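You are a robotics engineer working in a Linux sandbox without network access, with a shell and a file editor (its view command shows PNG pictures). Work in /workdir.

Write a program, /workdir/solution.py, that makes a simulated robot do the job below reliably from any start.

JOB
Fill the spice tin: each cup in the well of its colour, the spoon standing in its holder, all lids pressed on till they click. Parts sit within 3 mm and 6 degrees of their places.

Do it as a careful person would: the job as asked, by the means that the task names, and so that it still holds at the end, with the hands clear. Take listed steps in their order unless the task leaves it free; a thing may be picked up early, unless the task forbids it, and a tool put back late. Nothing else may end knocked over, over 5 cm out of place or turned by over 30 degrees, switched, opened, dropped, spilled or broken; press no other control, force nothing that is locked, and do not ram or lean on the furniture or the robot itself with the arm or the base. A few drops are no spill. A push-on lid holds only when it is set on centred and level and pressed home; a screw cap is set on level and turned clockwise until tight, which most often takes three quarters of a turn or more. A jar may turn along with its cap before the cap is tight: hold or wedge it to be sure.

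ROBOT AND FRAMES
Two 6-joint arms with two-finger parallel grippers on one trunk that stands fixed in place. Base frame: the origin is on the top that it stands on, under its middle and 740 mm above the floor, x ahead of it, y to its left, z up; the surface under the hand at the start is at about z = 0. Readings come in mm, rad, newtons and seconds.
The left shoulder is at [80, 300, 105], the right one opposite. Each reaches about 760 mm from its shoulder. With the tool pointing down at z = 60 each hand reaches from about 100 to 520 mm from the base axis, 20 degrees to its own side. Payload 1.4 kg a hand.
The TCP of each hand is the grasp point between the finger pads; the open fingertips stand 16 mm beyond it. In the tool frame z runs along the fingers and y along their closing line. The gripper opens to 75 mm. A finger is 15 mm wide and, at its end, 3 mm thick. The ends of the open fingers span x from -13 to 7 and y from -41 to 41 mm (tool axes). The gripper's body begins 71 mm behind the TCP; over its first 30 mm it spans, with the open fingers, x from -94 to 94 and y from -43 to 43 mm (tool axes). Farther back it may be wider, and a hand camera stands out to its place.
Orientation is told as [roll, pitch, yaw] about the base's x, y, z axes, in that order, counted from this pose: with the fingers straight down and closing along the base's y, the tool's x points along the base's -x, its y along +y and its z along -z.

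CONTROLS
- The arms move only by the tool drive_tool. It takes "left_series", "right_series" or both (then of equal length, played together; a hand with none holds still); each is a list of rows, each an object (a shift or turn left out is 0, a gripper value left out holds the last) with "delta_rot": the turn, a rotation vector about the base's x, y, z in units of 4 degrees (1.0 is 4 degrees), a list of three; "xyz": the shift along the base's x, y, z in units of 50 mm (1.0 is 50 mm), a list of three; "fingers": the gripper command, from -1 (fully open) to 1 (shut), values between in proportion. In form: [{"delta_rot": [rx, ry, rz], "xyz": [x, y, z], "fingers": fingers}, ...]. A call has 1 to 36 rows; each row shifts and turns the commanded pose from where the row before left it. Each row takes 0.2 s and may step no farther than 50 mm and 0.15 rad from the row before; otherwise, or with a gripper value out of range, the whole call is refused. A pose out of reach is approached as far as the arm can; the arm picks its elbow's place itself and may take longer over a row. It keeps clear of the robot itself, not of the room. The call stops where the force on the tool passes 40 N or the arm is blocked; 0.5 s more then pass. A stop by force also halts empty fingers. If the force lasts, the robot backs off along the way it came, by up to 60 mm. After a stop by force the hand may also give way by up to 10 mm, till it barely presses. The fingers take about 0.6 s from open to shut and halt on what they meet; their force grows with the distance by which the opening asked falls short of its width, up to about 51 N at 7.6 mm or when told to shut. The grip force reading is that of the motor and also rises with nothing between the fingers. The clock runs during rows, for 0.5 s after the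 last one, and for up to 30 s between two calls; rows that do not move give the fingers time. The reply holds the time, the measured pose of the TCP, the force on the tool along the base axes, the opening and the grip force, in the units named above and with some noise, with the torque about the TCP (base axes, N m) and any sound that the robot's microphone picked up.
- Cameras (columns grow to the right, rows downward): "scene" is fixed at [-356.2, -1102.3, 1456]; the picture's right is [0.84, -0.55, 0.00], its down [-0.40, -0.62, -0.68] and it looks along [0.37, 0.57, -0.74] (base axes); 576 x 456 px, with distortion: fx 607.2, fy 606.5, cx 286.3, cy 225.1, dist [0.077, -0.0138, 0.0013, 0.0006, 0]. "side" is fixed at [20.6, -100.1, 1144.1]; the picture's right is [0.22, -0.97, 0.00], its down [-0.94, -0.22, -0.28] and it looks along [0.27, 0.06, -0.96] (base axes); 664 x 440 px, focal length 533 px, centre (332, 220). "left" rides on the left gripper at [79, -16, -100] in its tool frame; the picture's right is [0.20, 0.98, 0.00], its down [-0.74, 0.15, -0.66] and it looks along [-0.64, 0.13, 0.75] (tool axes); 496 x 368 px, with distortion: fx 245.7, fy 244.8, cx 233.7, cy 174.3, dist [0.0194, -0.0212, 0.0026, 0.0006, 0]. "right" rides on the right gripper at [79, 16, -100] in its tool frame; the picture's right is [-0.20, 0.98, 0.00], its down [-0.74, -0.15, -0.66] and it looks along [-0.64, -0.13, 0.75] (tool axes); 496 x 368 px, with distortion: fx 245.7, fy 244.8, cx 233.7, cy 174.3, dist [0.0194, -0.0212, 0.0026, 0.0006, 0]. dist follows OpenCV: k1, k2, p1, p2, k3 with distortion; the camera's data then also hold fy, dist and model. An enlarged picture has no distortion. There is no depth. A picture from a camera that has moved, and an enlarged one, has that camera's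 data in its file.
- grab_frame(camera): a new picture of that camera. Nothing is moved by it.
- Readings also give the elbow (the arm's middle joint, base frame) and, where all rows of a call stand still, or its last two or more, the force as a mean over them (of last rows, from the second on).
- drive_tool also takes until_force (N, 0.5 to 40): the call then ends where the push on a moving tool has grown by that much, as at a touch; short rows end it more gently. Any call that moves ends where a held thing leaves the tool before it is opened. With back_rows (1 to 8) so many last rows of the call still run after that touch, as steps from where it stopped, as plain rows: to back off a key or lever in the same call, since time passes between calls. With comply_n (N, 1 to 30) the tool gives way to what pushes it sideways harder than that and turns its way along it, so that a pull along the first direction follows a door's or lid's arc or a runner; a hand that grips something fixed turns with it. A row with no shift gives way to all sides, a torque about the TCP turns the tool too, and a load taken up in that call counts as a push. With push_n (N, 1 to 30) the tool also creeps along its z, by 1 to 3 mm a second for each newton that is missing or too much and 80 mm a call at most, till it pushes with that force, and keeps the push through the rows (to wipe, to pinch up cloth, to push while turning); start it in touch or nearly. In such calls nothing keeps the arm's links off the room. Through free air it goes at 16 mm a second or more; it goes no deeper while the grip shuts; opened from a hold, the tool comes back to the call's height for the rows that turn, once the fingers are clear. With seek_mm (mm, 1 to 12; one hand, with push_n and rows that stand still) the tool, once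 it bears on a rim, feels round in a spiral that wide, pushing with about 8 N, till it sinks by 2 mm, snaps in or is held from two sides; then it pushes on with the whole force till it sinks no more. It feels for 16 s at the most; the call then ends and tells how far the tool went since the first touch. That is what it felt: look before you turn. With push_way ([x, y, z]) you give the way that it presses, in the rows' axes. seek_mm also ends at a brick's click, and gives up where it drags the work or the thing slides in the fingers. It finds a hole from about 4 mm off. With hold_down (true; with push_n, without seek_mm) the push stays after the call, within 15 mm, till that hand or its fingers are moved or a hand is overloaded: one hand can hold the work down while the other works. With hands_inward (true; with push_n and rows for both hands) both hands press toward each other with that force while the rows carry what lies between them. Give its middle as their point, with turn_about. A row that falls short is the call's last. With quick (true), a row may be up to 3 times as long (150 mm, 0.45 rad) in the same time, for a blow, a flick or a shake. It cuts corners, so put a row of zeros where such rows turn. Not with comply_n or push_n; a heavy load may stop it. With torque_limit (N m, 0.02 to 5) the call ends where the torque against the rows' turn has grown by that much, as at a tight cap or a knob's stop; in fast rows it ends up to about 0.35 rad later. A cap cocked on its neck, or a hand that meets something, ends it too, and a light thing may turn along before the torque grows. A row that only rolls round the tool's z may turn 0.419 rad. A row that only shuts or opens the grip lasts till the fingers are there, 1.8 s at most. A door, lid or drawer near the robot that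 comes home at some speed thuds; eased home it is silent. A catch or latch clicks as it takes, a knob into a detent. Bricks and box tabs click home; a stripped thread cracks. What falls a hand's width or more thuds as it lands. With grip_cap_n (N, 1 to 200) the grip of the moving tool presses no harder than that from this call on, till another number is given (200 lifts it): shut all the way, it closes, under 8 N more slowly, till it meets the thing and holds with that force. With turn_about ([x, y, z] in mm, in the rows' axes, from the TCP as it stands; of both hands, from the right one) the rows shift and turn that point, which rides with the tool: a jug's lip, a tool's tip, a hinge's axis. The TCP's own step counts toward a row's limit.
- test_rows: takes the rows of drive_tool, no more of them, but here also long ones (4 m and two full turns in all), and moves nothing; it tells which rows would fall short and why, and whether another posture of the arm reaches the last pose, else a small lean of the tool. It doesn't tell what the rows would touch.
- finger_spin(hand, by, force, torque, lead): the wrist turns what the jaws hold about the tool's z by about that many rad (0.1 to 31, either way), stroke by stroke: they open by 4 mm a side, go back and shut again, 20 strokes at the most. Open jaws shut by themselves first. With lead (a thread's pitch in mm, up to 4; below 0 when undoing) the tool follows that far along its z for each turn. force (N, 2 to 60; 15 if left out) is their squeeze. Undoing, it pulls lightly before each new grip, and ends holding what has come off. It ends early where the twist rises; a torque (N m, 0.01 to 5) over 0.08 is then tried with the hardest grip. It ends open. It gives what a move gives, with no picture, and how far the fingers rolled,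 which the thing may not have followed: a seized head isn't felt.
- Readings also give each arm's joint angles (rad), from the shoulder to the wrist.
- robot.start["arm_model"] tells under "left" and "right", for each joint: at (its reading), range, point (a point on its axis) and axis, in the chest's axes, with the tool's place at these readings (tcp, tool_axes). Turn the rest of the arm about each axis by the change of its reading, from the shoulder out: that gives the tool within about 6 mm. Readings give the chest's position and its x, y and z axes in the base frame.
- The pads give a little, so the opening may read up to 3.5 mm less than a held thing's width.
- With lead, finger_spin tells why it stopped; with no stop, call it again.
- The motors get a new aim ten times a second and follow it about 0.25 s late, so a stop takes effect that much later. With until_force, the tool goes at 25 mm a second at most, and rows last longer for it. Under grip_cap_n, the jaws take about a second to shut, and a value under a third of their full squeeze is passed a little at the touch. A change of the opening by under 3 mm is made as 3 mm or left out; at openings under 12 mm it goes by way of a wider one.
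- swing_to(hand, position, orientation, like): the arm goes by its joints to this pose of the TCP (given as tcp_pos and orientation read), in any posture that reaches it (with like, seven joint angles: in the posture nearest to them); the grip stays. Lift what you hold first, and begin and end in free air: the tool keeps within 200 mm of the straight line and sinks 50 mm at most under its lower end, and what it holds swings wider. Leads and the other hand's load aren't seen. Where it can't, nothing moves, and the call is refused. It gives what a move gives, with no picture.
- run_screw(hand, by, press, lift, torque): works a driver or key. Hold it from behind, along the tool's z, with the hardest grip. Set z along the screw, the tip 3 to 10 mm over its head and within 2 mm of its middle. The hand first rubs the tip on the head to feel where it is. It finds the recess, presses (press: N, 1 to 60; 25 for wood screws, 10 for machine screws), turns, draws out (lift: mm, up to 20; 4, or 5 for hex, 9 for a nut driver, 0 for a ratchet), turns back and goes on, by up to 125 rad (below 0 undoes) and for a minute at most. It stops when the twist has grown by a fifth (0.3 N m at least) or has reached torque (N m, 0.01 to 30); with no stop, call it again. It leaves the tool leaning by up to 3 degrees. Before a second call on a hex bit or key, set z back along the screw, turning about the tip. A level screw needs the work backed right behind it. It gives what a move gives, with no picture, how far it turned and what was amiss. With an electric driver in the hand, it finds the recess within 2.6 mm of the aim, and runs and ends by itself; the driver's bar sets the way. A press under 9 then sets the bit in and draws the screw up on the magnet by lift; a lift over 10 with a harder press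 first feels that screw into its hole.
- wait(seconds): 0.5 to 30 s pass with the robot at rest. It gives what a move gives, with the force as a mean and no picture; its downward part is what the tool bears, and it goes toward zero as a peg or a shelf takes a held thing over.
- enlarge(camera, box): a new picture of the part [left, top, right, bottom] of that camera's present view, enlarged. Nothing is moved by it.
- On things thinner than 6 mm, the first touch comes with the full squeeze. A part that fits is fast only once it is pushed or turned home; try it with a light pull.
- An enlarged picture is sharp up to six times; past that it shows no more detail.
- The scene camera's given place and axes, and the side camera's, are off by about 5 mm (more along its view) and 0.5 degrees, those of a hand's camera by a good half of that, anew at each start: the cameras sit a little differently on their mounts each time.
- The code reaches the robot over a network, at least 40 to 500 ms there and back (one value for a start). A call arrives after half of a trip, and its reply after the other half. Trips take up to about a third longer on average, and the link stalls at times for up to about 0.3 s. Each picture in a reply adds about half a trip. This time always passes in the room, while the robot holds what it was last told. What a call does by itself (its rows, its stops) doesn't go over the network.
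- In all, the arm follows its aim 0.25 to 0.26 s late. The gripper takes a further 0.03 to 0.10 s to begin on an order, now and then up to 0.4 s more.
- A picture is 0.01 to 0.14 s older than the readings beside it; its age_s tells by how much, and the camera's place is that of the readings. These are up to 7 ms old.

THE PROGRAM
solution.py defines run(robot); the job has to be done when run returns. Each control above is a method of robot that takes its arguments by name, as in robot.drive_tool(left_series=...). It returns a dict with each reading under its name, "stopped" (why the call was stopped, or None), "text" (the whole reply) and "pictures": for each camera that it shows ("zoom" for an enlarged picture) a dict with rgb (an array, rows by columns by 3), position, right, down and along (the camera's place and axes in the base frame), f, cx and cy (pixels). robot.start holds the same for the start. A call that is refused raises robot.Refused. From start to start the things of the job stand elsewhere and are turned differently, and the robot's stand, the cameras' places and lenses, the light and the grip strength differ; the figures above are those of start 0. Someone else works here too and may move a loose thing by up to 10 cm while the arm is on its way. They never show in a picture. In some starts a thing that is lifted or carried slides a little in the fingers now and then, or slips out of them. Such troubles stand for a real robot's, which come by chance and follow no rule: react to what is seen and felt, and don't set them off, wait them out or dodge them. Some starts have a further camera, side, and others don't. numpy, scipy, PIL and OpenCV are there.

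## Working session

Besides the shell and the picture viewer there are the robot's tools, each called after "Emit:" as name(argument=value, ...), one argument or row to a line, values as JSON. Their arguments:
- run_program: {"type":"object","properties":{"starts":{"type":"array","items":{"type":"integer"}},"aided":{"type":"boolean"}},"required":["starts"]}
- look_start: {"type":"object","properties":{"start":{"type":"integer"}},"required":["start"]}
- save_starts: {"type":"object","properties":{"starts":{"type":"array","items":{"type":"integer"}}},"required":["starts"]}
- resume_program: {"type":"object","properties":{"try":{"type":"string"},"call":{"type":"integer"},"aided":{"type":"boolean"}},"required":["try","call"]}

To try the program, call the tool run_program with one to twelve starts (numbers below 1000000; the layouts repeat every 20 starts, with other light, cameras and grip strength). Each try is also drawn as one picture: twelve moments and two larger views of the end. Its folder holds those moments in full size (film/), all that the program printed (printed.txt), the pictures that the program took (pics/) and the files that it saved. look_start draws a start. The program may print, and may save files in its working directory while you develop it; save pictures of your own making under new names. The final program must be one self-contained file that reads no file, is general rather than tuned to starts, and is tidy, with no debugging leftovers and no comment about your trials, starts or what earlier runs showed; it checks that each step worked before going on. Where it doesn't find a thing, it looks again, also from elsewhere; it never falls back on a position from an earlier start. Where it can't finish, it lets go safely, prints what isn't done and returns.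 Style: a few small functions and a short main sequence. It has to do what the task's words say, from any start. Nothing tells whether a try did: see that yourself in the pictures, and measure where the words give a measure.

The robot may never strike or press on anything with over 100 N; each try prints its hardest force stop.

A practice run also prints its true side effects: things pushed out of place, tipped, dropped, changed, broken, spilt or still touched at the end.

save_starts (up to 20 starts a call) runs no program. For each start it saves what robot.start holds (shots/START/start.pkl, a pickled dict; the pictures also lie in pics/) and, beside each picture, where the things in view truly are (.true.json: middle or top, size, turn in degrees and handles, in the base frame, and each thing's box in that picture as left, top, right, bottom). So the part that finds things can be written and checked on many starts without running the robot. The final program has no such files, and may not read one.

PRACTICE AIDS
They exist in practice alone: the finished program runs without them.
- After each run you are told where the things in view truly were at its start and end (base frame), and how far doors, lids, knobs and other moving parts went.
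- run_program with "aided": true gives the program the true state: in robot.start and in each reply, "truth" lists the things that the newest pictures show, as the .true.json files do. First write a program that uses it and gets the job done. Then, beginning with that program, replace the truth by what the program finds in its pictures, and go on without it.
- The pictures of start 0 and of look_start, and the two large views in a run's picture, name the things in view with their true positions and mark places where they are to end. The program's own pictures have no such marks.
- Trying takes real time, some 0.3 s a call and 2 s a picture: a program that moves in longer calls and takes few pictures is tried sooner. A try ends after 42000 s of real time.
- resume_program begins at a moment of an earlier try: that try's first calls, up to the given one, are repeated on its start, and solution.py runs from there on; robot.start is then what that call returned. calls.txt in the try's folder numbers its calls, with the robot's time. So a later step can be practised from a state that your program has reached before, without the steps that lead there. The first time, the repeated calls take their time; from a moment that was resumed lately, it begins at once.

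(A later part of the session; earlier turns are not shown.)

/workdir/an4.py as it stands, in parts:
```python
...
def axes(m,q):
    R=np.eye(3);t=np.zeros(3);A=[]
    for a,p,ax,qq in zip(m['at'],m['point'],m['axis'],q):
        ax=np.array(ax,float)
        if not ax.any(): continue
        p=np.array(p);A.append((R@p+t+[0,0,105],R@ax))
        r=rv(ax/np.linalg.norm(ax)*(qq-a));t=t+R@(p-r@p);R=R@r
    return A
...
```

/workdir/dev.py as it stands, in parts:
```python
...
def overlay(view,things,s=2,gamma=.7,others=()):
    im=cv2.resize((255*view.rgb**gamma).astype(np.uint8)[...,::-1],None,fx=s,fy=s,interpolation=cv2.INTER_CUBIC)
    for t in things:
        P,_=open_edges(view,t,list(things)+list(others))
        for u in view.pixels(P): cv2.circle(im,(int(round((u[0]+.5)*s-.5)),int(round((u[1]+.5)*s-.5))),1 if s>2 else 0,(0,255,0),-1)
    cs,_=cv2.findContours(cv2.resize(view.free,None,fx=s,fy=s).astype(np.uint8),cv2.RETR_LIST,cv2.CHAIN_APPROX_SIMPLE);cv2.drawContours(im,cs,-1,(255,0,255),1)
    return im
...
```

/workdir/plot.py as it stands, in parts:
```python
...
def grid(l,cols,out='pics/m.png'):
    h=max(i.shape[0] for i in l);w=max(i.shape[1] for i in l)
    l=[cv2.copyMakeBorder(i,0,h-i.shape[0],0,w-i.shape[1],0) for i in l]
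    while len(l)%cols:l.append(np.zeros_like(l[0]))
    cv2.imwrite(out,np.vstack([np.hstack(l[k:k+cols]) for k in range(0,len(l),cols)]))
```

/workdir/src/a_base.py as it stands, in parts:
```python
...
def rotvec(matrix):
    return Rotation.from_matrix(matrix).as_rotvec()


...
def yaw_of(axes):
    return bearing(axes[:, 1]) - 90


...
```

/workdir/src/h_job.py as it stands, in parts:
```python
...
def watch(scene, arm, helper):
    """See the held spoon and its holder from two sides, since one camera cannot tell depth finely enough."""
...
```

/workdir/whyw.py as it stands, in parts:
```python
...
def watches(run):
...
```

```bash
cd /workdir && cat src/g_handle.py
```

```text
# ---------------------------------------------------------------- planning a grasp

CARRY = 72.0        # height of a carried thing's foot: above all that stands about
CLEAR = 92.0        # least height of the TCP on its way about
LEANS = ((10, 15, 20), (25,), (30,), (35,))      # of the fingers; the first are preferred
ANY_LEAN = sum(LEANS, ())
Grasp = collections.namedtuple("Grasp", "arm pad take leave")     # pinch point in the tool frame; tool axes at both ends


def hand_points(arm, opening):
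    """Points on the outside of the fingers, the palm and the camera, in the tool frame."""
    z = np.array([16.5, 12, 8, 4, 0, -5, -11, -20, -30, -40])
    far, thick = -5.7 - 0.8 * (16 - z), np.interp(-z, -FINGER[3:, 2], FINGER[3:, 1])
    finger = np.vstack([np.c_[7.3 + part * (far - 7.3), thick * share, z]
                        for part, share in ((0, 0), (0, 1), (0.5, 1), (1, 0.7))])
    corners = np.array(list(itertools.product((-1, 0, 1), repeat=3)))
    camera = [79, -16 if arm.side == "left" else 16, -100] + 14 * corners
    return np.vstack(both_fingers(finger, opening) + [camera, [0, 0, -80] + corners * [40, 45, 15]])


def best_axes(scene, arm, thing, foot, lean, pad, opening, enough, yaw=None):
    """The reachable way to hold the thing at `foot` that leaves the hand most room, and that room.

    The fingers lean away from the arm's base or across that way; given `yaw`, roughly toward that."""
    if apart(foot, arm.chain.base) > 450 + 5 * lean:
        return None, -np.inf
    pinch, hand, options = foot + UP * thing.shape.grip[0], hand_points(arm, opening) - pad, []
    near = [each for each in scene.things if each is not thing and apart(each.pose()[0], foot) < 170 + each.shape.radius]
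    for turn in range(-90, 91, 6) if yaw is None else range(-36, 37, 6):
        axes = tool_axes(turn + (bearing(foot - arm.chain.base) if yaw is None else yaw), lean)
        points = pinch + hand @ axes.T
        room = min([each.gap(points) for each in near] + [points[:, 2].min() + 10, enough,
                   np.linalg.norm((points - arm.chain.base)[:, :2], axis=1).min() - 62])
        options.append((room - abs(turn) / 50, room, axes))
    for _, room, axes in sorted(options, key=lambda option: -option[0])[:20]:
        tcp = pinch - axes @ pad
        if all(arm.reaches(tcp + UP * rise, axes) for rise in (CARRY + 8 - foot[2], 0)):
            return axes, room
    return None, -np.inf


def plan_grasp(scene, arm, thing, start, goal, leans, yaw=None):
    """How the arm can take the thing at `start` and set it down at `goal`; None if it cannot."""
    pads, plans = thing.shape.grip[2], []
    for lean, (x, z) in itertools.product(leans, pads):
        pad = np.array([x, 0, z])
        leave, room = best_axes(scene, arm, thing, goal, lean, pad, thing.shape.grip[1] + 5, 6)
        take, space = best_axes(scene, arm, thing, start, lean, pad, open_for(thing), 12, yaw)
        score = min(room, space / 2) - leans.index(lean) / 2 - pads.index((x, z)) / 3
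        if room > 0.5 and space > 3:
            plans.append((score, Grasp(arm, pad, take, leave)))
            if score > 4:
                break
    return max(plans, key=lambda plan: plan[0], default=(0, None))[1]


def open_for(thing):
    return min(thing.shape.grip[1] + 26, FULL_OPEN)


def room_at(scene, thing, place):
    """How far the thing would be from all others, if it stood there."""
    return min(apart(place, each.place) - each.shape.radius - thing.shape.radius
               for each in scene.loose() if each is not thing)


# ---------------------------------------------------------------- handling

def park(scene, arm):
    place = np.array([300.0, 420.0 if arm is scene.left else -450.0, 140.0])
    if np.linalg.norm(arm.place - place) > 30:
        arm.swing(place, tool_axes(0, 10))


def make_way(scene, arm):
    park(scene, scene.right if arm is scene.left else scene.left)


def expect(scene, arm, thing, closely=None):
    """Look, and make sure that the thing is still about where it was."""
    was = thing.pose()[0]
    if thing not in scene.look(arm, closely) and thing in scene.loose():
        scene.forget(thing)
    if thing not in scene.things or apart(thing.pose()[0], was) > 25:
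        raise Trouble(f"the {thing.name} is not where it was")


def holds(arm, thing):
    return -4 < arm.width - thing.shape.grip[1] < 3


def pick(scene, thing, grasp):
    arm, height = grasp.arm, thing.shape.grip[0]

    def tcp():
        return thing.pose()[0] + UP * height - grasp.take @ grasp.pad

    make_way(scene, arm)
    top = max(CLEAR - tcp()[2], CARRY - thing.pose()[0][2])
    arm.swing(tcp() + UP * top, grasp.take, opening=open_for(thing))
    expect(scene, arm, thing)
    for _ in range(5):
        arm.land(tcp() + UP * 18, grasp.take, top - 28)
        expect(scene, arm, thing, thing)
        miss = (arm.place - tcp()) @ turned(yaw_of(arm.axes))
        note("over", thing.name, miss)
        if (np.abs(miss[:2]) < [1.8, 2.5]).all():
            break
    arm.lift(tcp()[2] - arm.place[2])
    note("down", (arm.place - tcp()) @ turned(yaw_of(arm.axes)))
    if np.linalg.norm(arm.place - tcp()) > 3.5:
        arm.settle(tcp(), grasp.take, top - 10, 1.5)
    arm.grip(0, grip_cap_n=30 if thing.shape is CUP else 200)
    if not holds(arm, thing):
        arm.grip(open_for(thing))
        raise Trouble(f"the fingers missed the {thing.name}")
    hold(arm, thing)
    scene.look(arm, thing)
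    note("gripped", arm.width, thing.parent.place - grasp.pad, np.degrees(rotvec(thing.parent.axes)))
    arm.lift(CARRY - thing.pose()[0][2])
    check_hold(scene, arm)
    note("lifted", thing.parent.place - grasp.pad, np.degrees(rotvec(thing.parent.axes)))


def hold(arm, thing):
    """From now on the thing rides between the arm's fingers."""
    arm.origin = thing.pose()[0], arm.axes
    pinch = Body(arm.local(thing.world(UP * thing.shape.grip[0])), parent=arm)
    thing.attach(pinch)
    pinch.place[1] = 0
    pinch.axes = rot(np.cross(thing.axes[:, 2], thing.axes[:, 2] * [1, 0, 1]))
    if isinstance(thing, Spoon):         # the pinch turns its bowl flat to the pads
        thing.shape, thing.axes = SPOON, thing.axes @ turned(wrap(yaw_of(arm.axes) + 90 - yaw_of(thing.pose()[1]), 180))
    arm.held = thing


def check_hold(scene, arm, target=None):
    """Look, and make sure that the held thing is still held, and that its target shows."""
    seen = scene.look(arm, target and arm.held)
    if arm.held not in seen or not holds(arm, arm.held):
        raise Trouble(f"the {arm.held.name} is no longer held properly")
    if target and target not in seen:
        raise Trouble(f"the {target.name} is not where it was")


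def holding_pose(arm, foot, axes):
    """The tool pose, close to `axes`, in which the held thing stands upright on `foot`."""
    place, own = arm.held.pose()
    axes = rot(np.cross(axes @ arm.axes.T @ own[:, 2], UP)) @ axes
    return foot - axes @ arm.local(place), axes


def let_go(arm, parent, opening):
    arm.grip(opening)
    arm.held.attach(parent)
    arm.held = None


def rise_clear(scene, arm):
    """Raise the fingertips above all that stands about."""
    height = max([CLEAR] + [thing.pose()[0][2] + thing.shape.height + 32 for thing in scene.packed()])
    if arm.place[2] < height:
        arm.lift(height + 3 - arm.place[2])


def set_down(scene, arm, foot, axes):
    """Stand the held thing on the tray, at about `foot`."""
    thing = arm.held
    arm.swing(*holding_pose(arm, at_height(foot, CARRY + 3), axes))
    scene.look(arm)
    places = [at_height(foot, TRAY) + [x, y, 0] for x, y in itertools.product(range(-12, 13, 3), repeat=2)]
    foot = max(places, key=lambda place: min(room_at(scene, thing, place), 14) - apart(place, foot) / 10)
    if room_at(scene, thing, foot) < 4:
        raise Trouble(f"there is no room for the {thing.name}")
    arm.land(*holding_pose(arm, foot - 3 * UP, axes), CARRY - TRAY)
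    let_go(arm, None, open_for(thing))
    thing.place, thing.axes = at_height(thing.place, TRAY), turned(yaw_of(thing.axes))
    rise_clear(scene, arm)
    expect(scene, arm, thing)


def insert(scene, grasp, base, seat, depth, within, look):
    """Lower the held thing on to its seat, a place in the frame of `base` that lies `depth` below its mouth."""
    arm = grasp.arm

    def miss():
        return arm.held.pose()[0] - base.world(seat)

    for attempt in range(8):
        above = base.world(seat) + UP * (depth + 6)
        arm.settle(*holding_pose(arm, above, grasp.leave), CARRY - above[2], 0.7 * within)
        note("settled", miss())
        look()
        note("mouth", miss(), np.degrees(arm.held.pose()[1][:2, 2]), true(scene, arm.held.name))
        if np.hypot(*miss()[:2]) < within * (1 + attempt / 6):
            arm.lift(-miss()[2] - 4)
            look()
            note("sunk", miss(), np.degrees(arm.held.pose()[1][:2, 2]), arm.force, true(scene, arm.held.name))
            if miss()[2] < 0.6 * depth and np.hypot(*miss()[:2]) < 3:
                return
    raise Trouble(f"the {arm.held.name} does not go in")


def carry_over(scene, grasp, goal):
    grasp.arm.swing(*holding_pose(grasp.arm, at_height(goal, CARRY + 3), grasp.leave))
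    check_hold(scene, grasp.arm, scene.tin)
    note("top", grasp.arm.held.pose()[0] - goal, np.degrees(grasp.arm.held.pose()[1][:2, 2]))
```

```bash
cd /workdir && cat src/h_job.py src/m_main.py src/z_dev.py x5.py x6.py build.sh
```

```text
# ---------------------------------------------------------------- finding things

SWEEP = [(250, -270, -70), (290, -130, -70), (310, 40, -70), (330, -40, 70), (310, 150, 70), (260, 320, 70)]


def lookouts(scene, arm, shift=(0, 0)):
    """Poses from which the arm's camera overlooks its side of the table."""
    places = [(np.array([x + shift[0], arm.chain.base[1] + y + shift[1], 135]), yaw) for x, y, yaw in SWEEP]
    return [(arm, place, tool_axes(yaw, 8)) for place, yaw in places
            if place[1] < 480 and arm.reaches(place, tool_axes(yaw, 8))]


def survey(scene):
    """Sweep each camera over the table: once to see how it sits on its hand, and back to see what is where."""
    for arm in (scene.right, scene.left):
        make_way(scene, arm)
        poses, views = lookouts(scene, arm), []
        for _, place, axes in poses[1:]:
            arm.swing(place, axes)
            views.append(scene.frame(arm))
        calibrate(arm, views)
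        for _, place, axes in poses[::-1]:
            arm.swing(place, axes)
            scene.look(arm)
        note("mount", arm.mount, np.degrees(rotvec(arm.skew)), arm.shift)
    scene.homes = [thing.place for thing in scene.loose() if thing.place[1] > find(scene, "tin").place[1] + 100]
    note("survey", len(scene.things))


def find(scene, name):
    """A loose thing of that name, the nearest to the right arm. If none is known, the cameras search for one."""
    poses = [pose for arm in (scene.right, scene.left) for shift in ((0, 0), (-70, 65), (30, -60))
             for pose in lookouts(scene, arm, shift)] if not scene.loose(name) else []
    poses.sort(key=lambda pose: apart(pose[1], scene.last_seen.get(name, scene.right.place)))
    while not scene.loose(name):
        if not poses:
            raise Trouble(f"the {name} is not to be found")
        arm, place, axes = poses.pop(0)
        make_way(scene, arm)
        arm.swing(place, axes, opening=FULL_OPEN)
        note("search", name, place, [thing.name for thing in scene.look(arm)])
    return min(scene.loose(name), key=lambda thing: apart(thing.place, scene.right.chain.base))


def bring_nearer(scene, thing, goal, leans):
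    """If it helps, the left hand moves the thing to a free spot of its tray from which the right hand can take it."""
    spots = {tuple(((a + b) / 2).round()) for a, b in itertools.combinations_with_replacement(scene.homes, 2)}
    spots = [np.array(spot) for spot in spots if room_at(scene, thing, spot) > 8]
    spots.sort(key=lambda spot: apart(spot, scene.right.chain.base) - 3 * min(room_at(scene, thing, spot), 30))
    for spot in spots[:4]:
        grasp = (plan_grasp(scene, scene.right, thing, spot, goal, leans)
                 and plan_grasp(scene, scene.left, thing, thing.place, spot, ANY_LEAN))
        if grasp:
            pick(scene, thing, grasp)
            set_down(scene, scene.left, spot, grasp.leave)
            return True
    return False


def fetch(scene, name, goal):
    """Pick a thing up with the right hand, in such a way that it can be set down at `goal`."""
    thing = find(scene, name)
    for leans in LEANS:
        grasp = plan_grasp(scene, scene.right, thing, thing.place, goal, leans)
        if grasp is None and bring_nearer(scene, thing, goal, leans):
            grasp = plan_grasp(scene, scene.right, thing, thing.place, goal, ANY_LEAN)
        if grasp:
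            pick(scene, thing, grasp)
            return thing, grasp
    raise Trouble(f"there is no way to move the {name}")


# ---------------------------------------------------------------- the steps

def check_seat(scene, arm, thing, seat):
    """Draw the hand back and see that the thing sits upright at its seat, a place in its parent's frame."""
    rise_clear(scene, arm)
    seen = scene.look(arm, thing, unsure=thing)
    off, tilt = thing.place - seat, np.degrees(np.hypot(*thing.axes[:2, 2]))
    note("seated", thing.name, thing in seen, off, tilt, true(scene, thing.name))
    if thing not in seen or np.hypot(*off[:2]) > 3.5 or off[2] > 3.5 or tilt > 6:
        raise Trouble(f"the {thing.name} does not sit right")
    thing.place, thing.axes = at_height(thing.place, seat[2]), turned(yaw_of(thing.axes))


def overlook(scene, arm, thing, point, least):
    """Look at a thing from at least so far before and above a point of it."""
    yaw = bearing(point - arm.chain.base)
    places = [at_height(point - distance * heading(yaw), np.clip(distance + 10, 145, 190)) for distance in range(least, 340, 10)]
    arm.swing(next((tcp for tcp in places if arm.reaches(tcp, tool_axes(yaw, 33))), places[-1]), tool_axes(yaw, 33))
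    expect(scene, arm, thing, thing)


def watch(scene, arm, helper):
    """See the held spoon and its holder from two sides, since one camera cannot tell depth finely enough."""
    spoon, views = arm.held, [scene.frame(arm), scene.frame(helper)]
    points = np.vstack([spoon.corners(4), scene.tin.world(HOLDER - 14 * UP)])
    close = [(scene.close_up(view, points) + [view])[0] for view in views]
    freedom = {arm: ([0.5] * 3, [2] * 3), helper: ([0.3] * 3, [1] * 3)}
    support = fit(views + close, [scene.tin], freedom, scene.things)
    arm.learn()
    helper.learn()
    for view in close:
        view.lab = 100 * np.dstack([np.clip(brassiness(tints(view.rgb)), 0.3, 0.6)] * 3)
    support.update(fit(close, [spoon], {spoon.parent: ([3] * 3, [4] * 3)}, [scene.tin], (8, 6, 4, 3, 2, 1, 1, 0.5)))
    note("watch", np.array(list(support.values())) * 100)
    if min(support.values()) < 0.35 or not holds(arm, spoon):
        raise Trouble("the spoon is not seen at its holder")


def plan_spoon(scene, spoon, goal):
    """No hand can take the spoon over from the other, so one has to lean far enough to reach both ends."""
    for lean, (arm, yaw) in itertools.product(range(15, 60, 5), ((scene.left, -90), (scene.right, 90))):
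        grasp = plan_grasp(scene, arm, spoon, spoon.place, goal, (lean,), yaw + yaw_of(spoon.axes))
        if grasp:
            return grasp
    raise Trouble("there is no way to move the spoon")


def stand_spoon(scene):
    """One hand sets the handle into the mouth of the holder and lets it slide home; the other one watches."""
    spoon, tin, seat = find(scene, "spoon"), find(scene, "tin"), HOLDER - 6 * UP
    grasp = plan_spoon(scene, spoon, tin.world(seat - 4 * UP))
    arm, helper = grasp.arm, scene.right if grasp.arm is scene.left else scene.left
    make_way(scene, arm)
    overlook(scene, arm, spoon, spoon.place, 50)
    pick(scene, spoon, grasp)
    overlook(scene, arm, tin, tin.world(HOLDER), 170)
    carry_over(scene, grasp, tin.world(HOLDER))
    overlook(scene, helper, tin, tin.world(HOLDER), 170)
    watch(scene, arm, helper)
    insert(scene, grasp, tin, seat, 6, 0.9, lambda: watch(scene, arm, helper))
    let_go(arm, tin, 15)
    spoon.place = at_height(HOLDER, 12)
    rise_clear(scene, arm)
    check_seat(scene, helper, spoon, spoon.place)
    park(scene, helper)


def seat_cup(scene, name):
    seat = WELLS[name] + UP * 4
    cup, grasp = fetch(scene, name, find(scene, "tin").world(seat))
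    carry_over(scene, grasp, scene.tin.world(seat))
    insert(scene, grasp, scene.tin, seat, 7.7, 1.3, lambda: check_hold(scene, grasp.arm, scene.tin))
    let_go(grasp.arm, scene.tin, 61)
    check_seat(scene, grasp.arm, cup, seat)


def press_on(scene, name, base, seat, depth):
    """Set a lid on, let go of its knob, and press beside the knob till it clicks."""
    lid, grasp = fetch(scene, name, base.world(seat))
    arm, snaps = grasp.arm, grasp.arm.snaps
    carry_over(scene, grasp, base.world(seat))
    insert(scene, grasp, base, seat + UP, depth, 1.0, lambda: check_hold(scene, arm, scene.tin))
    let_go(arm, base, lid.shape.grip[1] + 6)
    arm.lift(-6)
    arm.press((10, 16, 22, 28, 33))
    if arm.snaps == snaps:
        raise Trouble(f"the {name} did not click")
    lid.place = at_height(lid.place, seat[2])
    check_seat(scene, arm, lid, seat)


def close_cup(scene, name):
    press_on(scene, "lid", scene.packed(name)[0], UP * 37, 4)


def close_tin(scene):
    press_on(scene, "big lid", find(scene, "tin"), UP * 41, 8)


# ---------------------------------------------------------------- the job

def recover(scene):
    """After a trouble: put back what is still held, and raise the hands."""
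    for arm in (scene.left, scene.right):
        try:
            rise_clear(scene, arm)
            if arm.held and holds(arm, arm.held):
                arm.lift(max(CARRY - arm.held.pose()[0][2], 0))
                set_down(scene, arm, *arm.origin)
        except (Trouble, scene.robot.Refused) as trouble:
            print(f"While recovering: {trouble}")
        if arm.held:
            scene.forget(arm.held)
            arm.held = None


def persist(scene, label, step, *arguments):
    """Do a step, trying again after troubles; tell whether it got done."""
    for _ in range(5):
        try:
            step(scene, *arguments)
            note("DONE", label)
            return True
        except (Trouble, scene.robot.Refused) as trouble:
            note(f"{label}: {trouble}")
            recover(scene)
    return False


def job_steps():
    return ([("the spoon", stand_spoon)] + [(f"the {name} cup", seat_cup, name) for name in WELLS]
            + [(f"the lid of the {name} cup", close_cup, name) for name in WELLS]
            + [("the big lid", close_tin)])


import pickle
LOG=[]
class Spy:
    """dev only: records every call"""
    def __init__(s,robot): s.r=robot; s.start=robot.start; s.Refused=robot.Refused; s.tag=''; s.scene=None; s.n=0; s.first=0
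    def __getattr__(s,name):
        f=getattr(s.r,name)
        def call(**kw):
            r=f(**kw);s.n+=1;SPY[0]=s
            st=snap(s.scene) if name=='grab_frame' and s.scene else None
            LOG.append(dict(name=name,kw=kw,tag=s.tag,r={k:v for k,v in r.items()},state=st))
            if r.get('stopped') or (name=='drive_tool' and any(w in r['text'].lower() for w in('click','sound','thud','heard'))): note('REPLY',r.get('stopped'),r.get('heard'))
            return r
        return call
    def save(s,**extra): pickle.dump(dict(log=LOG,start=s.start,first=s.first,**extra),open('log.pkl','wb'))
SPY=[None]
def snap(S):
    ix={id(t):i for i,t in enumerate(S.things)}
    def par(t):
        p=t.parent
        return None if p is None else ix[id(p)] if id(p) in ix else (p.parent.side,p.place.copy(),p.axes.copy())
    return dict(homes=list(S.homes),things=[(t.name,t.place.copy(),t.axes.copy(),par(t)) for t in S.things],arms={a.side:(a.skew,a.shift,a.mount,a.yaw_doubt,a.slack.copy(),S.last_look.get(a,[None,None])[:2]) for a in(S.left,S.right)})
def note(*a):
    print('[%d]'%(SPY[0].n if SPY[0] else 0),*[np.round(x,1).tolist() if isinstance(x,(np.ndarray,float)) else x for x in a],flush=True)
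def restore(S,st):
    A={'left':S.left,'right':S.right};S.things=[]
    for n,p,a,par in st['things']:
        sh={'tin':TIN,'lid':LID,'big lid':BIG_LID,'spoon':SPOON}.get(n,CUP);S.things.append(Thing(n,sh,p,a) if n!='spoon' else Spoon(n,SPOON if par is not None else SPOON_IN_STAND,p,a))
    for a in A.values(): a.held=None
    S.homes=st.get('homes',[])
    for t,(n,p,a,par) in zip(S.things,st['things']):
        if isinstance(par,int): t.parent=S.things[par]
        elif par: t.parent=Body(par[1],par[2],A[par[0]]);A[par[0]].held=t
    S.tin=next(iter(S.loose('tin')),None)
    for s,a in A.items():
        a.skew,a.shift,a.mount,a.yaw_doubt,a.slack,ll=st['arms'][s];a.place,a.axes=a.read_tcp+a.shift,a.skew@a.read_axes
        S.last_look.pop(a,None)
        if ll is not None and ll[0] is not None: S.last_look[a]=(ll[0],ll[1],{}) if len(ll)==2 else (ll,a.q,{})
def begin(robot):
    robot=Spy(robot)
    if 'STATE' in globals(): robot.start={**STATE['start'],**robot.start};robot.n=robot.first=STATE['call']
    S=Scene(robot);robot.scene=S
    if 'STATE' in globals(): restore(S,STATE['state'])
    return robot,S
def true(S,*words):
    T=[l['r'] for l in LOG if 'truth' in l['r']]
    if not T: return ''
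    T=T[-1]['truth'];tin=[t for t in T if t['name']=='round spice tin']
    if not tin: return ''
    c,A=np.array(tin[0]['centre']),turned(tin[0]['yaw']+90)
    h=[a.place for a in(S.right,S.left) if a.held]or[S.right.place]
    L=sorted([t for t in T if any(w in t['name'].replace('clear ','') for w in words) and apart(t['centre'],c)<110],key=lambda t:apart(t['centre'],h[0]))[:1]
    return ' '.join('TRUE %s z%g t%s'%(((t['centre']-c)@A)[:2].round(1).tolist(),t['foot_top_z'][0],t.get('tilt')) for t in L)
def run(robot):
    robot,S=begin(robot)
    try:
        if 'STATE' not in globals(): survey(S)
        done=[t.name for t in S.packed()]+['lid of the '+t.parent.name for t in S.packed('lid')]
        for label,step,*a in job_steps():
            if label[4:].replace(' cup','') in done: continue
            if not persist(S,label,step,*a): break
        park(S,S.left);park(S,S.right)
    finally: robot.save()
def run(robot):
    robot,S=begin(robot)
    try:
        if 'STATE' not in globals(): survey(S)
        stand_spoon(S)
        park(S,S.left);park(S,S.right)
    except Trouble as e: note('TROUBLE',e)
    finally: robot.save()
#!/bin/sh
# build.sh [experiment.py]
cd /workdir && cat src/[a-y]*.py src/z_dev.py "$@" > solution.py && python -c "import ast;ast.parse(open('solution.py').read())" && wc -l solution.py
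```

```bash
cd /workdir && ./build.sh x6.py && cat whyw.py why.py dev.py mkstate.py
```

```text
1219 solution.py
from show import *
import dev
dev.note=lambda *a:None
def watches(run):
    d=pickle.load(open(f'/workdir/runs/{run}/log.pkl','rb'));S=Scene(Fake(d['start']));A={'left':S.left,'right':S.right};L=d['log']
    for i,l in enumerate(L):
        if 'left_tcp_pos' in l['r']:
            for a in A.values(): a.read(l['r'])
        if [x['name'] for x in L[i:i+4]]==['grab_frame']*2+['enlarge']*2:
            def make(i=i):
                restore(S,L[i]['state']);a,h=A[L[i]['kw']['camera']],A[L[i+1]['kw']['camera']]
                S.frame=lambda x:View(x,L[i+(x is h)]['r']['pictures'][x.side]);S.close_up=lambda v,p:[View(v.parent,L[i+2+(v.parent is h)]['r']['pictures']['zoom'])]
                T=L[i]['r'].get('truth',[])+L[i+1]['r'].get('truth',[])
                return S,a,h,{t['name']:t for t in T}
            yield i+4+d.get('first',0),make
if __name__=='__main__':
  out=[];F=dev.fit
  def spy(views,things,*a,**k):
    s=F(views,things,*a,**k);spy.ims=[overlay(v,things,float(sys.argv[1]),others=S.things) for v in views[-2:]];spy.s=s;return s
  dev.fit=spy
  for arg in sys.argv[2:]:
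    run,want=arg.split(':');run=run.replace('s','_start')
    for n,make in watches(run):
        if str(n) in want.split(','):
            S,a,h,T=make();watch(S,a,h);sp=a.held
            print(n,np.array(list(spy.s.values())),S.tin.local(sp.pose()[0]),np.degrees(sp.pose()[1][:2,2]),'pinch',sp.parent.place,np.degrees(rotvec(sp.parent.axes)),[(S.tin.axes.T@(np.array(t['centre'])-T['round spice tin']['centre'])).round(1).tolist()[:2]+t['foot_top_z'][:1]+[t['tilt']] for t in T.values() if 'spoon' in t['name']])
            for im in spy.ims: cv2.putText(im,str(n),(5,18),0,.6,(0,0,255),2);out.append(im)
  grid(out,4,'pics/m.jpg')
# why.py scale RUN:call ...   replay looks, print supports, overlay -> pics/m.jpg
from show import *
import dev
out=[];F=dev.fit
def spy(views,things,*a,**k):
    s=F(views,things,*a,**k);print('   ',' '.join('%s %.2f%s'%(t.name[:4],v,t.pose()[0][:2].round().astype(int).tolist() if t.parent is None else '') for t,v in s.items()));spy.things=list(things);spy.ims=[overlay(v,spy.things,float(sys.argv[1]),others=S.things) for v in views];return s
dev.fit=spy
for arg in sys.argv[2:]:
    run,want=arg.split(':');run=glob.glob('/workdir/runs/'+run.replace('s','_start'))[0].split('/')[-1]
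    for n,make in looks(run):
        if str(n) in want.split(','):
            S,a,V=make();print(run,n,a.side,a.place.round());seen=S.look(a,focus(S,a,V))
            for im in spy.ims: cv2.putText(im,str(n),(5,18),0,.6,(0,0,255),2);out.append(im)
grid(out,3,'pics/m.jpg')
import pickle,glob,json,sys,time
for _f in sorted(glob.glob('/workdir/src/[a-y]*.py')): exec(compile(open(_f).read(),_f,'exec'))
from plot import grid
class Fake:
    def __init__(s,start): s.start=start
def frames(run,tag=None):
    """yield (arms, side, picture, entry) along a Spy log"""
    d=pickle.load(open(f'/workdir/runs/{run}/log.pkl','rb'));F=Fake(d['start']);A={s:Arm(F,s) for s in('left','right')}
    for l in d['log']:
        r=l['r']
        if 'left_tcp_pos' in r:
            for a in A.values(): a.read(r)
        if r.get('pictures') and (tag is None or l['tag']==tag): yield A,l['kw']['camera'],list(r['pictures'].values())[0],l
def overlay(view,things,s=2,gamma=.7,others=()):
    im=cv2.resize((255*view.rgb**gamma).astype(np.uint8)[...,::-1],None,fx=s,fy=s,interpolation=cv2.INTER_CUBIC)
    for t in things:
        P,_=open_edges(view,t,list(things)+list(others))
        for u in view.pixels(P): cv2.circle(im,(int(round((u[0]+.5)*s-.5)),int(round((u[1]+.5)*s-.5))),1 if s>2 else 0,(0,255,0),-1)
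    cs,_=cv2.findContours(cv2.resize(view.free,None,fx=s,fy=s).astype(np.uint8),cv2.RETR_LIST,cv2.CHAIN_APPROX_SIMPLE);cv2.drawContours(im,cs,-1,(255,0,255),1)
    return im
def truth(n):
    T=[]
    for c in ('scene','side','left','right'):
        try: L=json.load(open(f'/workdir/shots/{n%20}/pics/000_{c}.true.json'))['things']
        except FileNotFoundError: continue
        for t in L:
            if not any(t['centre']==u['centre'] for u in T): T.append(t)
    return T
def as_things(T):
    out=[]
    for t in T:
        n=t['name'];sh=TIN if 'tin' in n.split() else LID if 'clear' in n else BIG_LID if 'big' in n else SPOON if 'spoon' in n else CUP if 'cup' in n else None
        if sh: out.append(Thing(n.split()[0] if sh is CUP else {id(TIN):'tin',id(LID):'lid',id(BIG_LID):'big lid',id(SPOON):'spoon'}[id(sh)],sh,at_height(t['centre'],t['foot_top_z'][0]),turned(t['yaw']+90)))
    return out
np.set_printoptions(precision=2,suppress=True,linewidth=170)
"""mkstate.py RUN CALL -> state.py ; resume at CALL (the next call must be a grab_frame)"""
import pickle,sys,base64
d=pickle.load(open(f'/workdir/runs/{sys.argv[1]}/log.pkl','rb'));n=int(sys.argv[2]);l=d['log'][n-d.get('first',0)]
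assert l['state'],l['name']
st=dict(call=n,state=l['state'],start={k:v for k,v in d['start'].items() if k not in('pictures','truth')})
open('/workdir/state.py','w').write('import base64\nSTATE=pickle.loads(base64.b64decode(%r))\n'%base64.b64encode(pickle.dumps(st)))
```

Emit:
run_program(
  starts=[1,0,17,6],
  aided=true,
)

```text
start 1: the program ran to its end; ended at 146 s after 88 calls; force stops 1, the hardest at 40 N; side effects: spice spoon is still touched; picture: runs/022_start1/film.png
truly, at the start (base frame, mm): round spice tin middle [345.0, -199.0, 25.0], turned -89.0 degrees; little brass spoon middle [412.0, 263.0, 30.0], turned -89.0 degrees; mustard cup middle [207.0, -16.0, 25.0], turned -89.0 degrees; masoor cup middle [206.0, 76.0, 25.0], turned -89.0 degrees; turmeric cup middle [205.0, 168.0, 25.0], turned -89.0 degrees; fennel cup middle [203.0, 260.0, 25.0], turned -89.0 degrees; cumin cup middle [311.0, -14.0, 25.0], turned -89.0 degrees; chilli cup middle [310.0, 78.0, 25.0], turned -89.0 degrees; urad cup middle [309.0, 170.0, 25.0], turned -89.0 degrees; clear cup lid middle [307.0, 262.0, 16.0], turned -89.0 degrees; clear cup lid middle [415.0, -13.0, 16.0], turned -89.0 degrees; clear cup lid middle [414.0, 79.0, 16.0], turned -89.0 degrees; clear cup lid middle [413.0, 171.0, 16.0], turned -89.0 degrees; clear cup lid middle [197.0, -387.0, 16.0], turned -92.0 degrees; clear cup lid middle [301.0, -391.0, 16.0], turned -92.0 degrees; clear cup lid middle [405.0, -394.0, 16.0], turned -92.0 degrees
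truly, at the end (base frame, mm): round spice tin middle [346.0, -200.0, 25.0], turned -90.0 degrees; little brass spoon middle [437.0, -199.0, 74.0], turned -35.0 degrees; mustard cup middle [208.0, -16.0, 25.0], turned -89.0 degrees; masoor cup middle [206.0, 76.0, 25.0], turned -89.0 degrees; turmeric cup middle [205.0, 168.0, 25.0], turned -89.0 degrees; fennel cup middle [204.0, 260.0, 25.0], turned -89.0 degrees; cumin cup middle [312.0, -14.0, 25.0], turned -89.0 degrees; chilli cup middle [310.0, 78.0, 25.0], turned -89.0 degrees; urad cup middle [309.0, 170.0, 25.0], turned -89.0 degrees; clear cup lid middle [308.0, 262.0, 16.0], turned -89.0 degrees; clear cup lid middle [415.0, -13.0, 16.0], turned -89.0 degrees; clear cup lid middle [414.0, 79.0, 16.0], turned -89.0 degrees; clear cup lid middle [413.0, 171.0, 16.0], turned -89.0 degrees; clear cup lid middle [197.0, -387.0, 16.0], turned -92.0 degrees; clear cup lid middle [301.0, -391.0, 16.0], turned -92.0 degrees; clear cup lid middle [405.0, -394.0, 16.0], turned -92.0 degrees
[23] mount [5.4, -0.3, 1.5] [1.0, -1.7, 1.2] [-0.0, -0.0, 0.3]
[42] mount [-0.9, -1.1, 0.3] [0.9, 0.4, 0.9] [0.0, 0.0, 3.4]
[42] survey 18
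[50] over spoon [3.6, -1.8, 15.0]
[54] over spoon [1.7, -0.1, 16.6]
[55] down [1.7, -0.7, -0.5]
[58] gripped 4.6 [1.5, -0.2, -1.2] [0.2, 0.2, -0.2]
[60] lifted [-1.1, -0.5, -1.5] [0.1, -0.2, -0.1]
[66] top [-0.7, -1.8, 44.4] [-0.1, 0.7]
[73] watch [72.9, 57.9]
[82] settled [0.6, 0.8, 7.9]
[86] watch [71.9, 52.2]
[86] mouth [0.6, 1.6, 9.2] [-2.8, -0.9] TRUE [91.0, 4.0] z25 t3
[88] REPLY stopped in row 13 (left hand): the force on the tool passed its limit at 40 N (the readings are from after the stop); the commanded pose is now the measured one None
[88] TROUBLE stopped in row 13 (left hand): the force on the tool passed its limit at 40 N (the readings are from after the stop); the commanded pose is now the measured one

start 0: the program ran to its end; ended at 102 s after 50 calls; force stops 0; side effects: none; picture: runs/022_start0/film.png
truly, at the start (base frame, mm): round spice tin middle [377.0, -86.0, 25.0], turned -84.0 degrees; little brass spoon middle [447.0, 369.0, 30.0], turned -90.0 degrees; mustard cup middle [237.0, 94.0, 25.0], turned -90.0 degrees; masoor cup middle [237.0, 186.0, 25.0], turned -90.0 degrees; turmeric cup middle [238.0, 278.0, 25.0], turned -90.0 degrees; fennel cup middle [239.0, 370.0, 25.0], turned -90.0 degrees; cumin cup middle [341.0, 94.0, 25.0], turned -90.0 degrees; chilli cup middle [341.0, 186.0, 25.0], turned -90.0 degrees; urad cup middle [342.0, 278.0, 25.0], turned -90.0 degrees; clear cup lid middle [343.0, 370.0, 16.0], turned -90.0 degrees; clear cup lid middle [445.0, 93.0, 16.0], turned -90.0 degrees; clear cup lid middle [445.0, 185.0, 16.0], turned -90.0 degrees; clear cup lid middle [446.0, 277.0, 16.0], turned -90.0 degrees; clear cup lid middle [221.0, -308.0, 16.0], turned -84.0 degrees; clear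 cup lid middle [324.0, -297.0, 16.0], turned -84.0 degrees; clear cup lid middle [427.0, -285.0, 16.0], turned -84.0 degrees
truly, at the end (base frame, mm): round spice tin middle [377.0, -86.0, 25.0], turned -84.0 degrees; little brass spoon middle [447.0, 369.0, 30.0], turned -90.0 degrees; mustard cup middle [237.0, 94.0, 25.0], turned -90.0 degrees; masoor cup middle [237.0, 186.0, 25.0], turned -90.0 degrees; turmeric cup middle [238.0, 278.0, 25.0], turned -90.0 degrees; fennel cup middle [239.0, 370.0, 25.0], turned -90.0 degrees; cumin cup middle [341.0, 94.0, 25.0], turned -90.0 degrees; chilli cup middle [341.0, 186.0, 25.0], turned -90.0 degrees; urad cup middle [342.0, 278.0, 25.0], turned -90.0 degrees; clear cup lid middle [343.0, 370.0, 16.0], turned -90.0 degrees; clear cup lid middle [445.0, 93.0, 16.0], turned -90.0 degrees; clear cup lid middle [445.0, 185.0, 16.0], turned -90.0 degrees; clear cup lid middle [446.0, 277.0, 16.0], turned -90.0 degrees; clear cup lid middle [221.0, -308.0, 16.0], turned -84.0 degrees; clear cup lid middle [324.0, -297.0, 16.0], turned -84.0 degrees; clear cup lid middle [427.0, -285.0, 16.0], turned -84.0 degrees
[23] mount [1.7, -0.6, 0.3] [-0.9, -0.7, 1.1] [-0.0, -0.0, 3.6]
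[42] mount [0.0, 0.3, 4.0] [-1.4, 0.1, 2.1] [-0.0, 0.0, 0.6]
[42] survey 16
[50] TROUBLE the spoon is not where it was

start 17: the program ran to its end; ended at 97 s after 57 calls; force stops 0; side effects: none; picture: runs/022_start17/film.png
truly, at the start (base frame, mm): round spice tin middle [407.0, -197.0, 25.0], turned -90.0 degrees; little brass spoon middle [468.0, 253.0, 30.0], turned -90.0 degrees; mustard cup middle [260.0, -23.0, 25.0], turned -90.0 degrees; masoor cup middle [260.0, 69.0, 25.0], turned -90.0 degrees; turmeric cup middle [260.0, 161.0, 25.0], turned -90.0 degrees; fennel cup middle [260.0, 253.0, 25.0], turned -90.0 degrees; cumin cup middle [364.0, -23.0, 25.0], turned -90.0 degrees; chilli cup middle [364.0, 69.0, 25.0], turned -90.0 degrees; urad cup middle [364.0, 161.0, 25.0], turned -90.0 degrees; clear cup lid middle [364.0, 253.0, 16.0], turned -90.0 degrees; clear cup lid middle [468.0, -23.0, 16.0], turned -90.0 degrees; clear cup lid middle [468.0, 69.0, 16.0], turned -90.0 degrees; clear cup lid middle [468.0, 161.0, 16.0], turned -90.0 degrees; clear cup lid middle [239.0, -387.0, 16.0], turned -87.0 degrees; clear cup lid middle [343.0, -383.0, 16.0], turned -87.0 degrees; clear cup lid middle [447.0, -378.0, 16.0], turned -87.0 degrees
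truly, at the end (base frame, mm): round spice tin middle [407.0, -197.0, 25.0], turned -90.0 degrees; little brass spoon middle [470.0, 252.0, 30.0], turned -120.0 degrees; mustard cup middle [260.0, -23.0, 25.0], turned -90.0 degrees; masoor cup middle [260.0, 69.0, 25.0], turned -90.0 degrees; turmeric cup middle [260.0, 161.0, 25.0], turned -90.0 degrees; fennel cup middle [260.0, 253.0, 25.0], turned -90.0 degrees; cumin cup middle [364.0, -23.0, 25.0], turned -90.0 degrees; chilli cup middle [364.0, 69.0, 25.0], turned -90.0 degrees; urad cup middle [364.0, 161.0, 25.0], turned -90.0 degrees; clear cup lid middle [364.0, 253.0, 16.0], turned -90.0 degrees; clear cup lid middle [468.0, -23.0, 16.0], turned -90.0 degrees; clear cup lid middle [468.0, 69.0, 16.0], turned -90.0 degrees; clear cup lid middle [468.0, 161.0, 16.0], turned -90.0 degrees; clear cup lid middle [239.0, -387.0, 16.0], turned -87.0 degrees; clear cup lid middle [343.0, -383.0, 16.0], turned -87.0 degrees; clear cup lid middle [447.0, -378.0, 16.0], turned -87.0 degrees
[23] mount [-4.4, -1.1, 2.1] [1.2, -1.9, 0.6] [-0.0, -0.0, 0.1]
[42] mount [-0.3, 0.6, -0.5] [-2.2, -2.4, 1.8] [-0.0, 0.0, 6.2]
[42] survey 16
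[50] over spoon [7.3, -0.7, 19.1]
[54] over spoon [1.6, -0.8, 17.6]
[55] down [1.5, -1.5, -0.6]
[57] TROUBLE the fingers missed the spoon

start 6: the program ran to its end; ended at 94 s after 46 calls; force stops 0; side effects: none; picture: runs/022_start6/film.png
truly, at the start (base frame, mm): round spice tin middle [384.0, -300.0, 25.0], turned -88.0 degrees; little brass spoon middle [439.0, 176.0, 30.0], turned -87.0 degrees; mustard cup middle [245.0, -111.0, 25.0], turned -87.0 degrees; masoor cup middle [240.0, -19.0, 25.0], turned -87.0 degrees; turmeric cup middle [236.0, 73.0, 25.0], turned -87.0 degrees; fennel cup middle [231.0, 165.0, 25.0], turned -87.0 degrees; cumin cup middle [349.0, -105.0, 25.0], turned -87.0 degrees; chilli cup middle [344.0, -14.0, 25.0], turned -87.0 degrees; urad cup middle [339.0, 78.0, 25.0], turned -87.0 degrees; clear cup lid middle [335.0, 170.0, 16.0], turned -87.0 degrees; clear cup lid middle [453.0, -100.0, 16.0], turned -87.0 degrees; clear cup lid middle [448.0, -8.0, 16.0], turned -87.0 degrees; clear cup lid middle [443.0, 84.0, 16.0], turned -87.0 degrees; clear cup lid middle [243.0, -489.0, 16.0], turned -90.0 degrees; clear cup lid middle [347.0, -488.0, 16.0], turned -90.0 degrees; clear cup lid middle [451.0, -488.0, 16.0], turned -90.0 degrees
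truly, at the end (base frame, mm): round spice tin middle [384.0, -300.0, 25.0], turned -88.0 degrees; little brass spoon middle [439.0, 176.0, 30.0], turned -87.0 degrees; mustard cup middle [245.0, -111.0, 25.0], turned -87.0 degrees; masoor cup middle [240.0, -19.0, 25.0], turned -87.0 degrees; turmeric cup middle [236.0, 73.0, 25.0], turned -87.0 degrees; fennel cup middle [231.0, 165.0, 25.0], turned -87.0 degrees; cumin cup middle [349.0, -105.0, 25.0], turned -87.0 degrees; chilli cup middle [344.0, -14.0, 25.0], turned -87.0 degrees; urad cup middle [339.0, 78.0, 25.0], turned -87.0 degrees; clear cup lid middle [335.0, 170.0, 16.0], turned -87.0 degrees; clear cup lid middle [453.0, -100.0, 16.0], turned -87.0 degrees; clear cup lid middle [448.0, -8.0, 16.0], turned -87.0 degrees; clear cup lid middle [443.0, 84.0, 16.0], turned -87.0 degrees; clear cup lid middle [243.0, -489.0, 16.0], turned -90.0 degrees; clear cup lid middle [347.0, -488.0, 16.0], turned -90.0 degrees; clear cup lid middle [451.0, -488.0, 16.0], turned -90.0 degrees
[23] mount [3.1, -2.3, 1.3] [2.4, 0.1, -2.3] [0.0, 0.0, 4.7]
[42] mount [2.5, 0.8, 3.9] [1.7, -0.2, 0.6] [-0.0, -0.0, 1.3]
[42] survey 15
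[46] TROUBLE the spoon is not where it was
```

```bash
cd /workdir && python whyw.py 1 022s1:73,86 && cp pics/m.jpg pics/m1.jpg && cat show.py && python why.py 1 022s0:44,48,50 022s6:44,46 022s17:50,54
```

```text
73 [0.58] [72.95 -2.49 80.21] [-2.36  0.71] pinch [-1.71 -1.52 -3.19] [-0.11 -1.51  1.48] [[80.0, 0.6, 76.0, 0]]
86 [0.52] [82.78  1.61 32.52] [-2.81 -0.9 ] pinch [-1.38 -2.69 -5.04] [-0.55 -4.27  2.67] [[91.0, 4.6, 25.0, 3]]
from dev import *
exec(open("/workdir/src/z_dev.py").read())
def looks(run):
    """replay each look: yields call number, scene, arm, views (state restored to before the look)"""
    d=pickle.load(open(f'/workdir/runs/{run}/log.pkl','rb'));S=Scene(Fake(d['start']));A={'left':S.left,'right':S.right};L=d['log']
    for i,l in enumerate(L):
        r=l['r']
        if 'left_tcp_pos' in r:
            for a in A.values(): a.read(r)
        if l['name']=='grab_frame' and l['state']:
            def make(l=l,i=i):
                restore(S,l['state']);a=A[l['kw']['camera']];V=[View(a,l['r']['pictures'][a.side])]
                if i+1<len(L) and L[i+1]['name']=='enlarge': V.append(View(a,L[i+1]['r']['pictures']['zoom']))
                S.frame=lambda a:V[0];S.close_up=lambda v,p:V[1:]
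                return S,a,V
            yield i+1+d.get('first',0),make
def focus(S,a,V):
    if len(V)<2: return None
    if a.held: return a.held
    return min([t for t in S.things if t.shape is not TIN],key=lambda t:np.linalg.norm(V[1].pixels(t.world(UP*t.shape.height/2))-np.array(V[1].size)/2))
if __name__=='__main__':
    out=[];want=[int(x) for x in sys.argv[4:]]
    for n,make in looks(sys.argv[1]):
        if n in want:
            S,a,V=make();seen=S.look(a,focus(S,a,V))
            print(n,a.place,np.degrees(rotvec(a.skew)),a.shift,[(t.name,t.pose()[0].round(1).tolist()) for t in seen])
            for v in V:
                im=overlay(v,seen,float(sys.argv[3]),others=S.things);cv2.putText(im,str(n),(5,18),0,.6,(0,0,255),2);out.append(im)
    grid(out,int(sys.argv[2]),'pics/m.jpg')
022_start0 44 left [400. 359. 142.]
    spoo 0.76[446, 372]
```

```bash
cd /workdir && for s in 0 6 17; do echo $s; tail -n 16 runs/022_start$s/calls.txt | cut -c1-70; done
```

```text
0
35 72.2 s drive_tool
36 72.7 s grab_frame
37 79.6 s drive_tool
38 80.0 s grab_frame
39 83.2 s drive_tool
40 83.5 s grab_frame
41 86.2 s drive_tool
42 86.5 s grab_frame
43 91.0 s drive_tool
44 91.3 s grab_frame
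45 91.8 s enlarge
46 96.6 s drive_tool
47 97.0 s grab_frame
48 100.7 s drive_tool
49 101.0 s grab_frame
50 101.5 s enlarge
6
31 64.0 s drive_tool
32 64.2 s grab_frame
33 66.1 s drive_tool
34 66.3 s grab_frame
35 69.4 s drive_tool
36 69.6 s grab_frame
37 76.4 s drive_tool
38 76.6 s grab_frame
39 79.5 s drive_tool
40 79.7 s grab_frame
41 82.4 s drive_tool
42 82.6 s grab_frame
43 87.5 s drive_tool
44 92.8 s drive_tool
45 93.1 s grab_frame
46 93.5 s enlarge
17
42 74.3 s grab_frame
43 78.2 s drive_tool
44 78.2 s grab_frame
45 78.4 s enlarge
46 82.9 s drive_tool
47 83.0 s grab_frame
48 86.2 s drive_tool
49 86.3 s grab_frame
50 86.5 s enlarge
51 88.4 s drive_tool
52 91.6 s drive_tool
53 91.7 s grab_frame
54 91.8 s enlarge
55 93.1 s drive_tool
56 95.0 s drive_tool
57 96.6 s drive_tool
```

View /workdir/pics/m1.jpg

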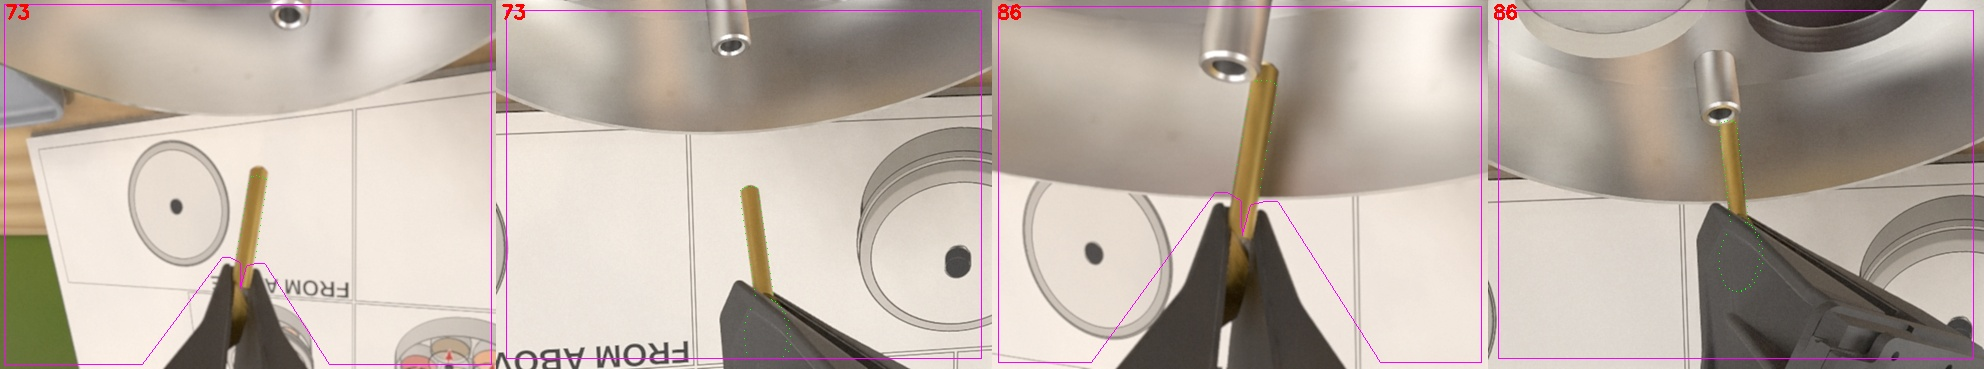

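```bash
cd /workdir && cat > whyw2.py <<'E'
from whyw import *
out=[];F=dev.fit
def spy(views,things,*a,**k):
    s=F(views,things,*a,**k)
    if things[0].name=='tin': spy.ims=[overlay(v,things,float(sys.argv[1]),others=S.things) for v in views]
    return s
dev.fit=spy
for arg in sys.argv[2:]:
    run,want=arg.split(':');run=run.replace('s','_start')
    for n,make in watches(run):
        if str(n) in want.split(','):
            S,a,h,T=make();b=[(x.place.copy(),x.axes.copy()) for x in(a,h)];watch(S,a,h)
            for x,(p,A) in zip((a,h),b): print(n,x.side,x.place-p,np.degrees(rotvec(x.axes@A.T)),'skew',np.degrees(rotvec(x.skew)),x.shift,'yaw',yaw_of(x.axes), x.axes[:,2])
            for im in spy.ims: cv2.putText(im,str(n),(5,18),0,.6,(0,0,255),2);out.append(im)
grid(out,4,'pics/m.jpg')
E
python whyw2.py 1 022s1:73,86 && cp pics/m.jpg pics/m1.jpg && python why.py 1 022s0:47,49 022s6:45 022s17:53
```

```text
73 left [ 1.16 -0.79  1.05] [ 0.34 -0.78 -0.22] skew [1.1  0.5  0.97] [ 1.16 -0.79 -6.78] yaw -36.176789743308866 [ 0.58 -0.43 -0.69]
73 right [-0.07  0.23 -0.09] [-0.02 -0.04 -0.06] skew [ 0.13 -0.99  1.15] [-0.07  0.23  3.14] yaw 14.683938750193022 [ 0.52  0.13 -0.84]
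86 left [-0.18  0.85  0.54] [ 1.35  0.08 -0.42] skew [2.46 0.57 0.55] [ 1.03  0.04 -6.28] yaw -35.77535884433415 [ 0.55 -0.4  -0.73]
86 right [-0.21 -0.51  0.25] [0.05 0.13 0.56] skew [ 0.19 -0.86  1.71] [-0.28 -0.28  3.39] yaw 15.040894306347752 [ 0.52  0.13 -0.84]
022_start0 47 left [444. 377. 122.]
    urad 0.73[343, 276] lid 0.59[448, 275] spoo 0.72[448, 368]
022_start0 49 left [446. 372.  72.]
    spoo 0.30[441, 384]
022_start6 45 right [407. 129. 149.]
    spoo 0.73[449, 195]
022_start17 53 left [467. 269.  67.]
    spoo 0.42[469, 264]
```

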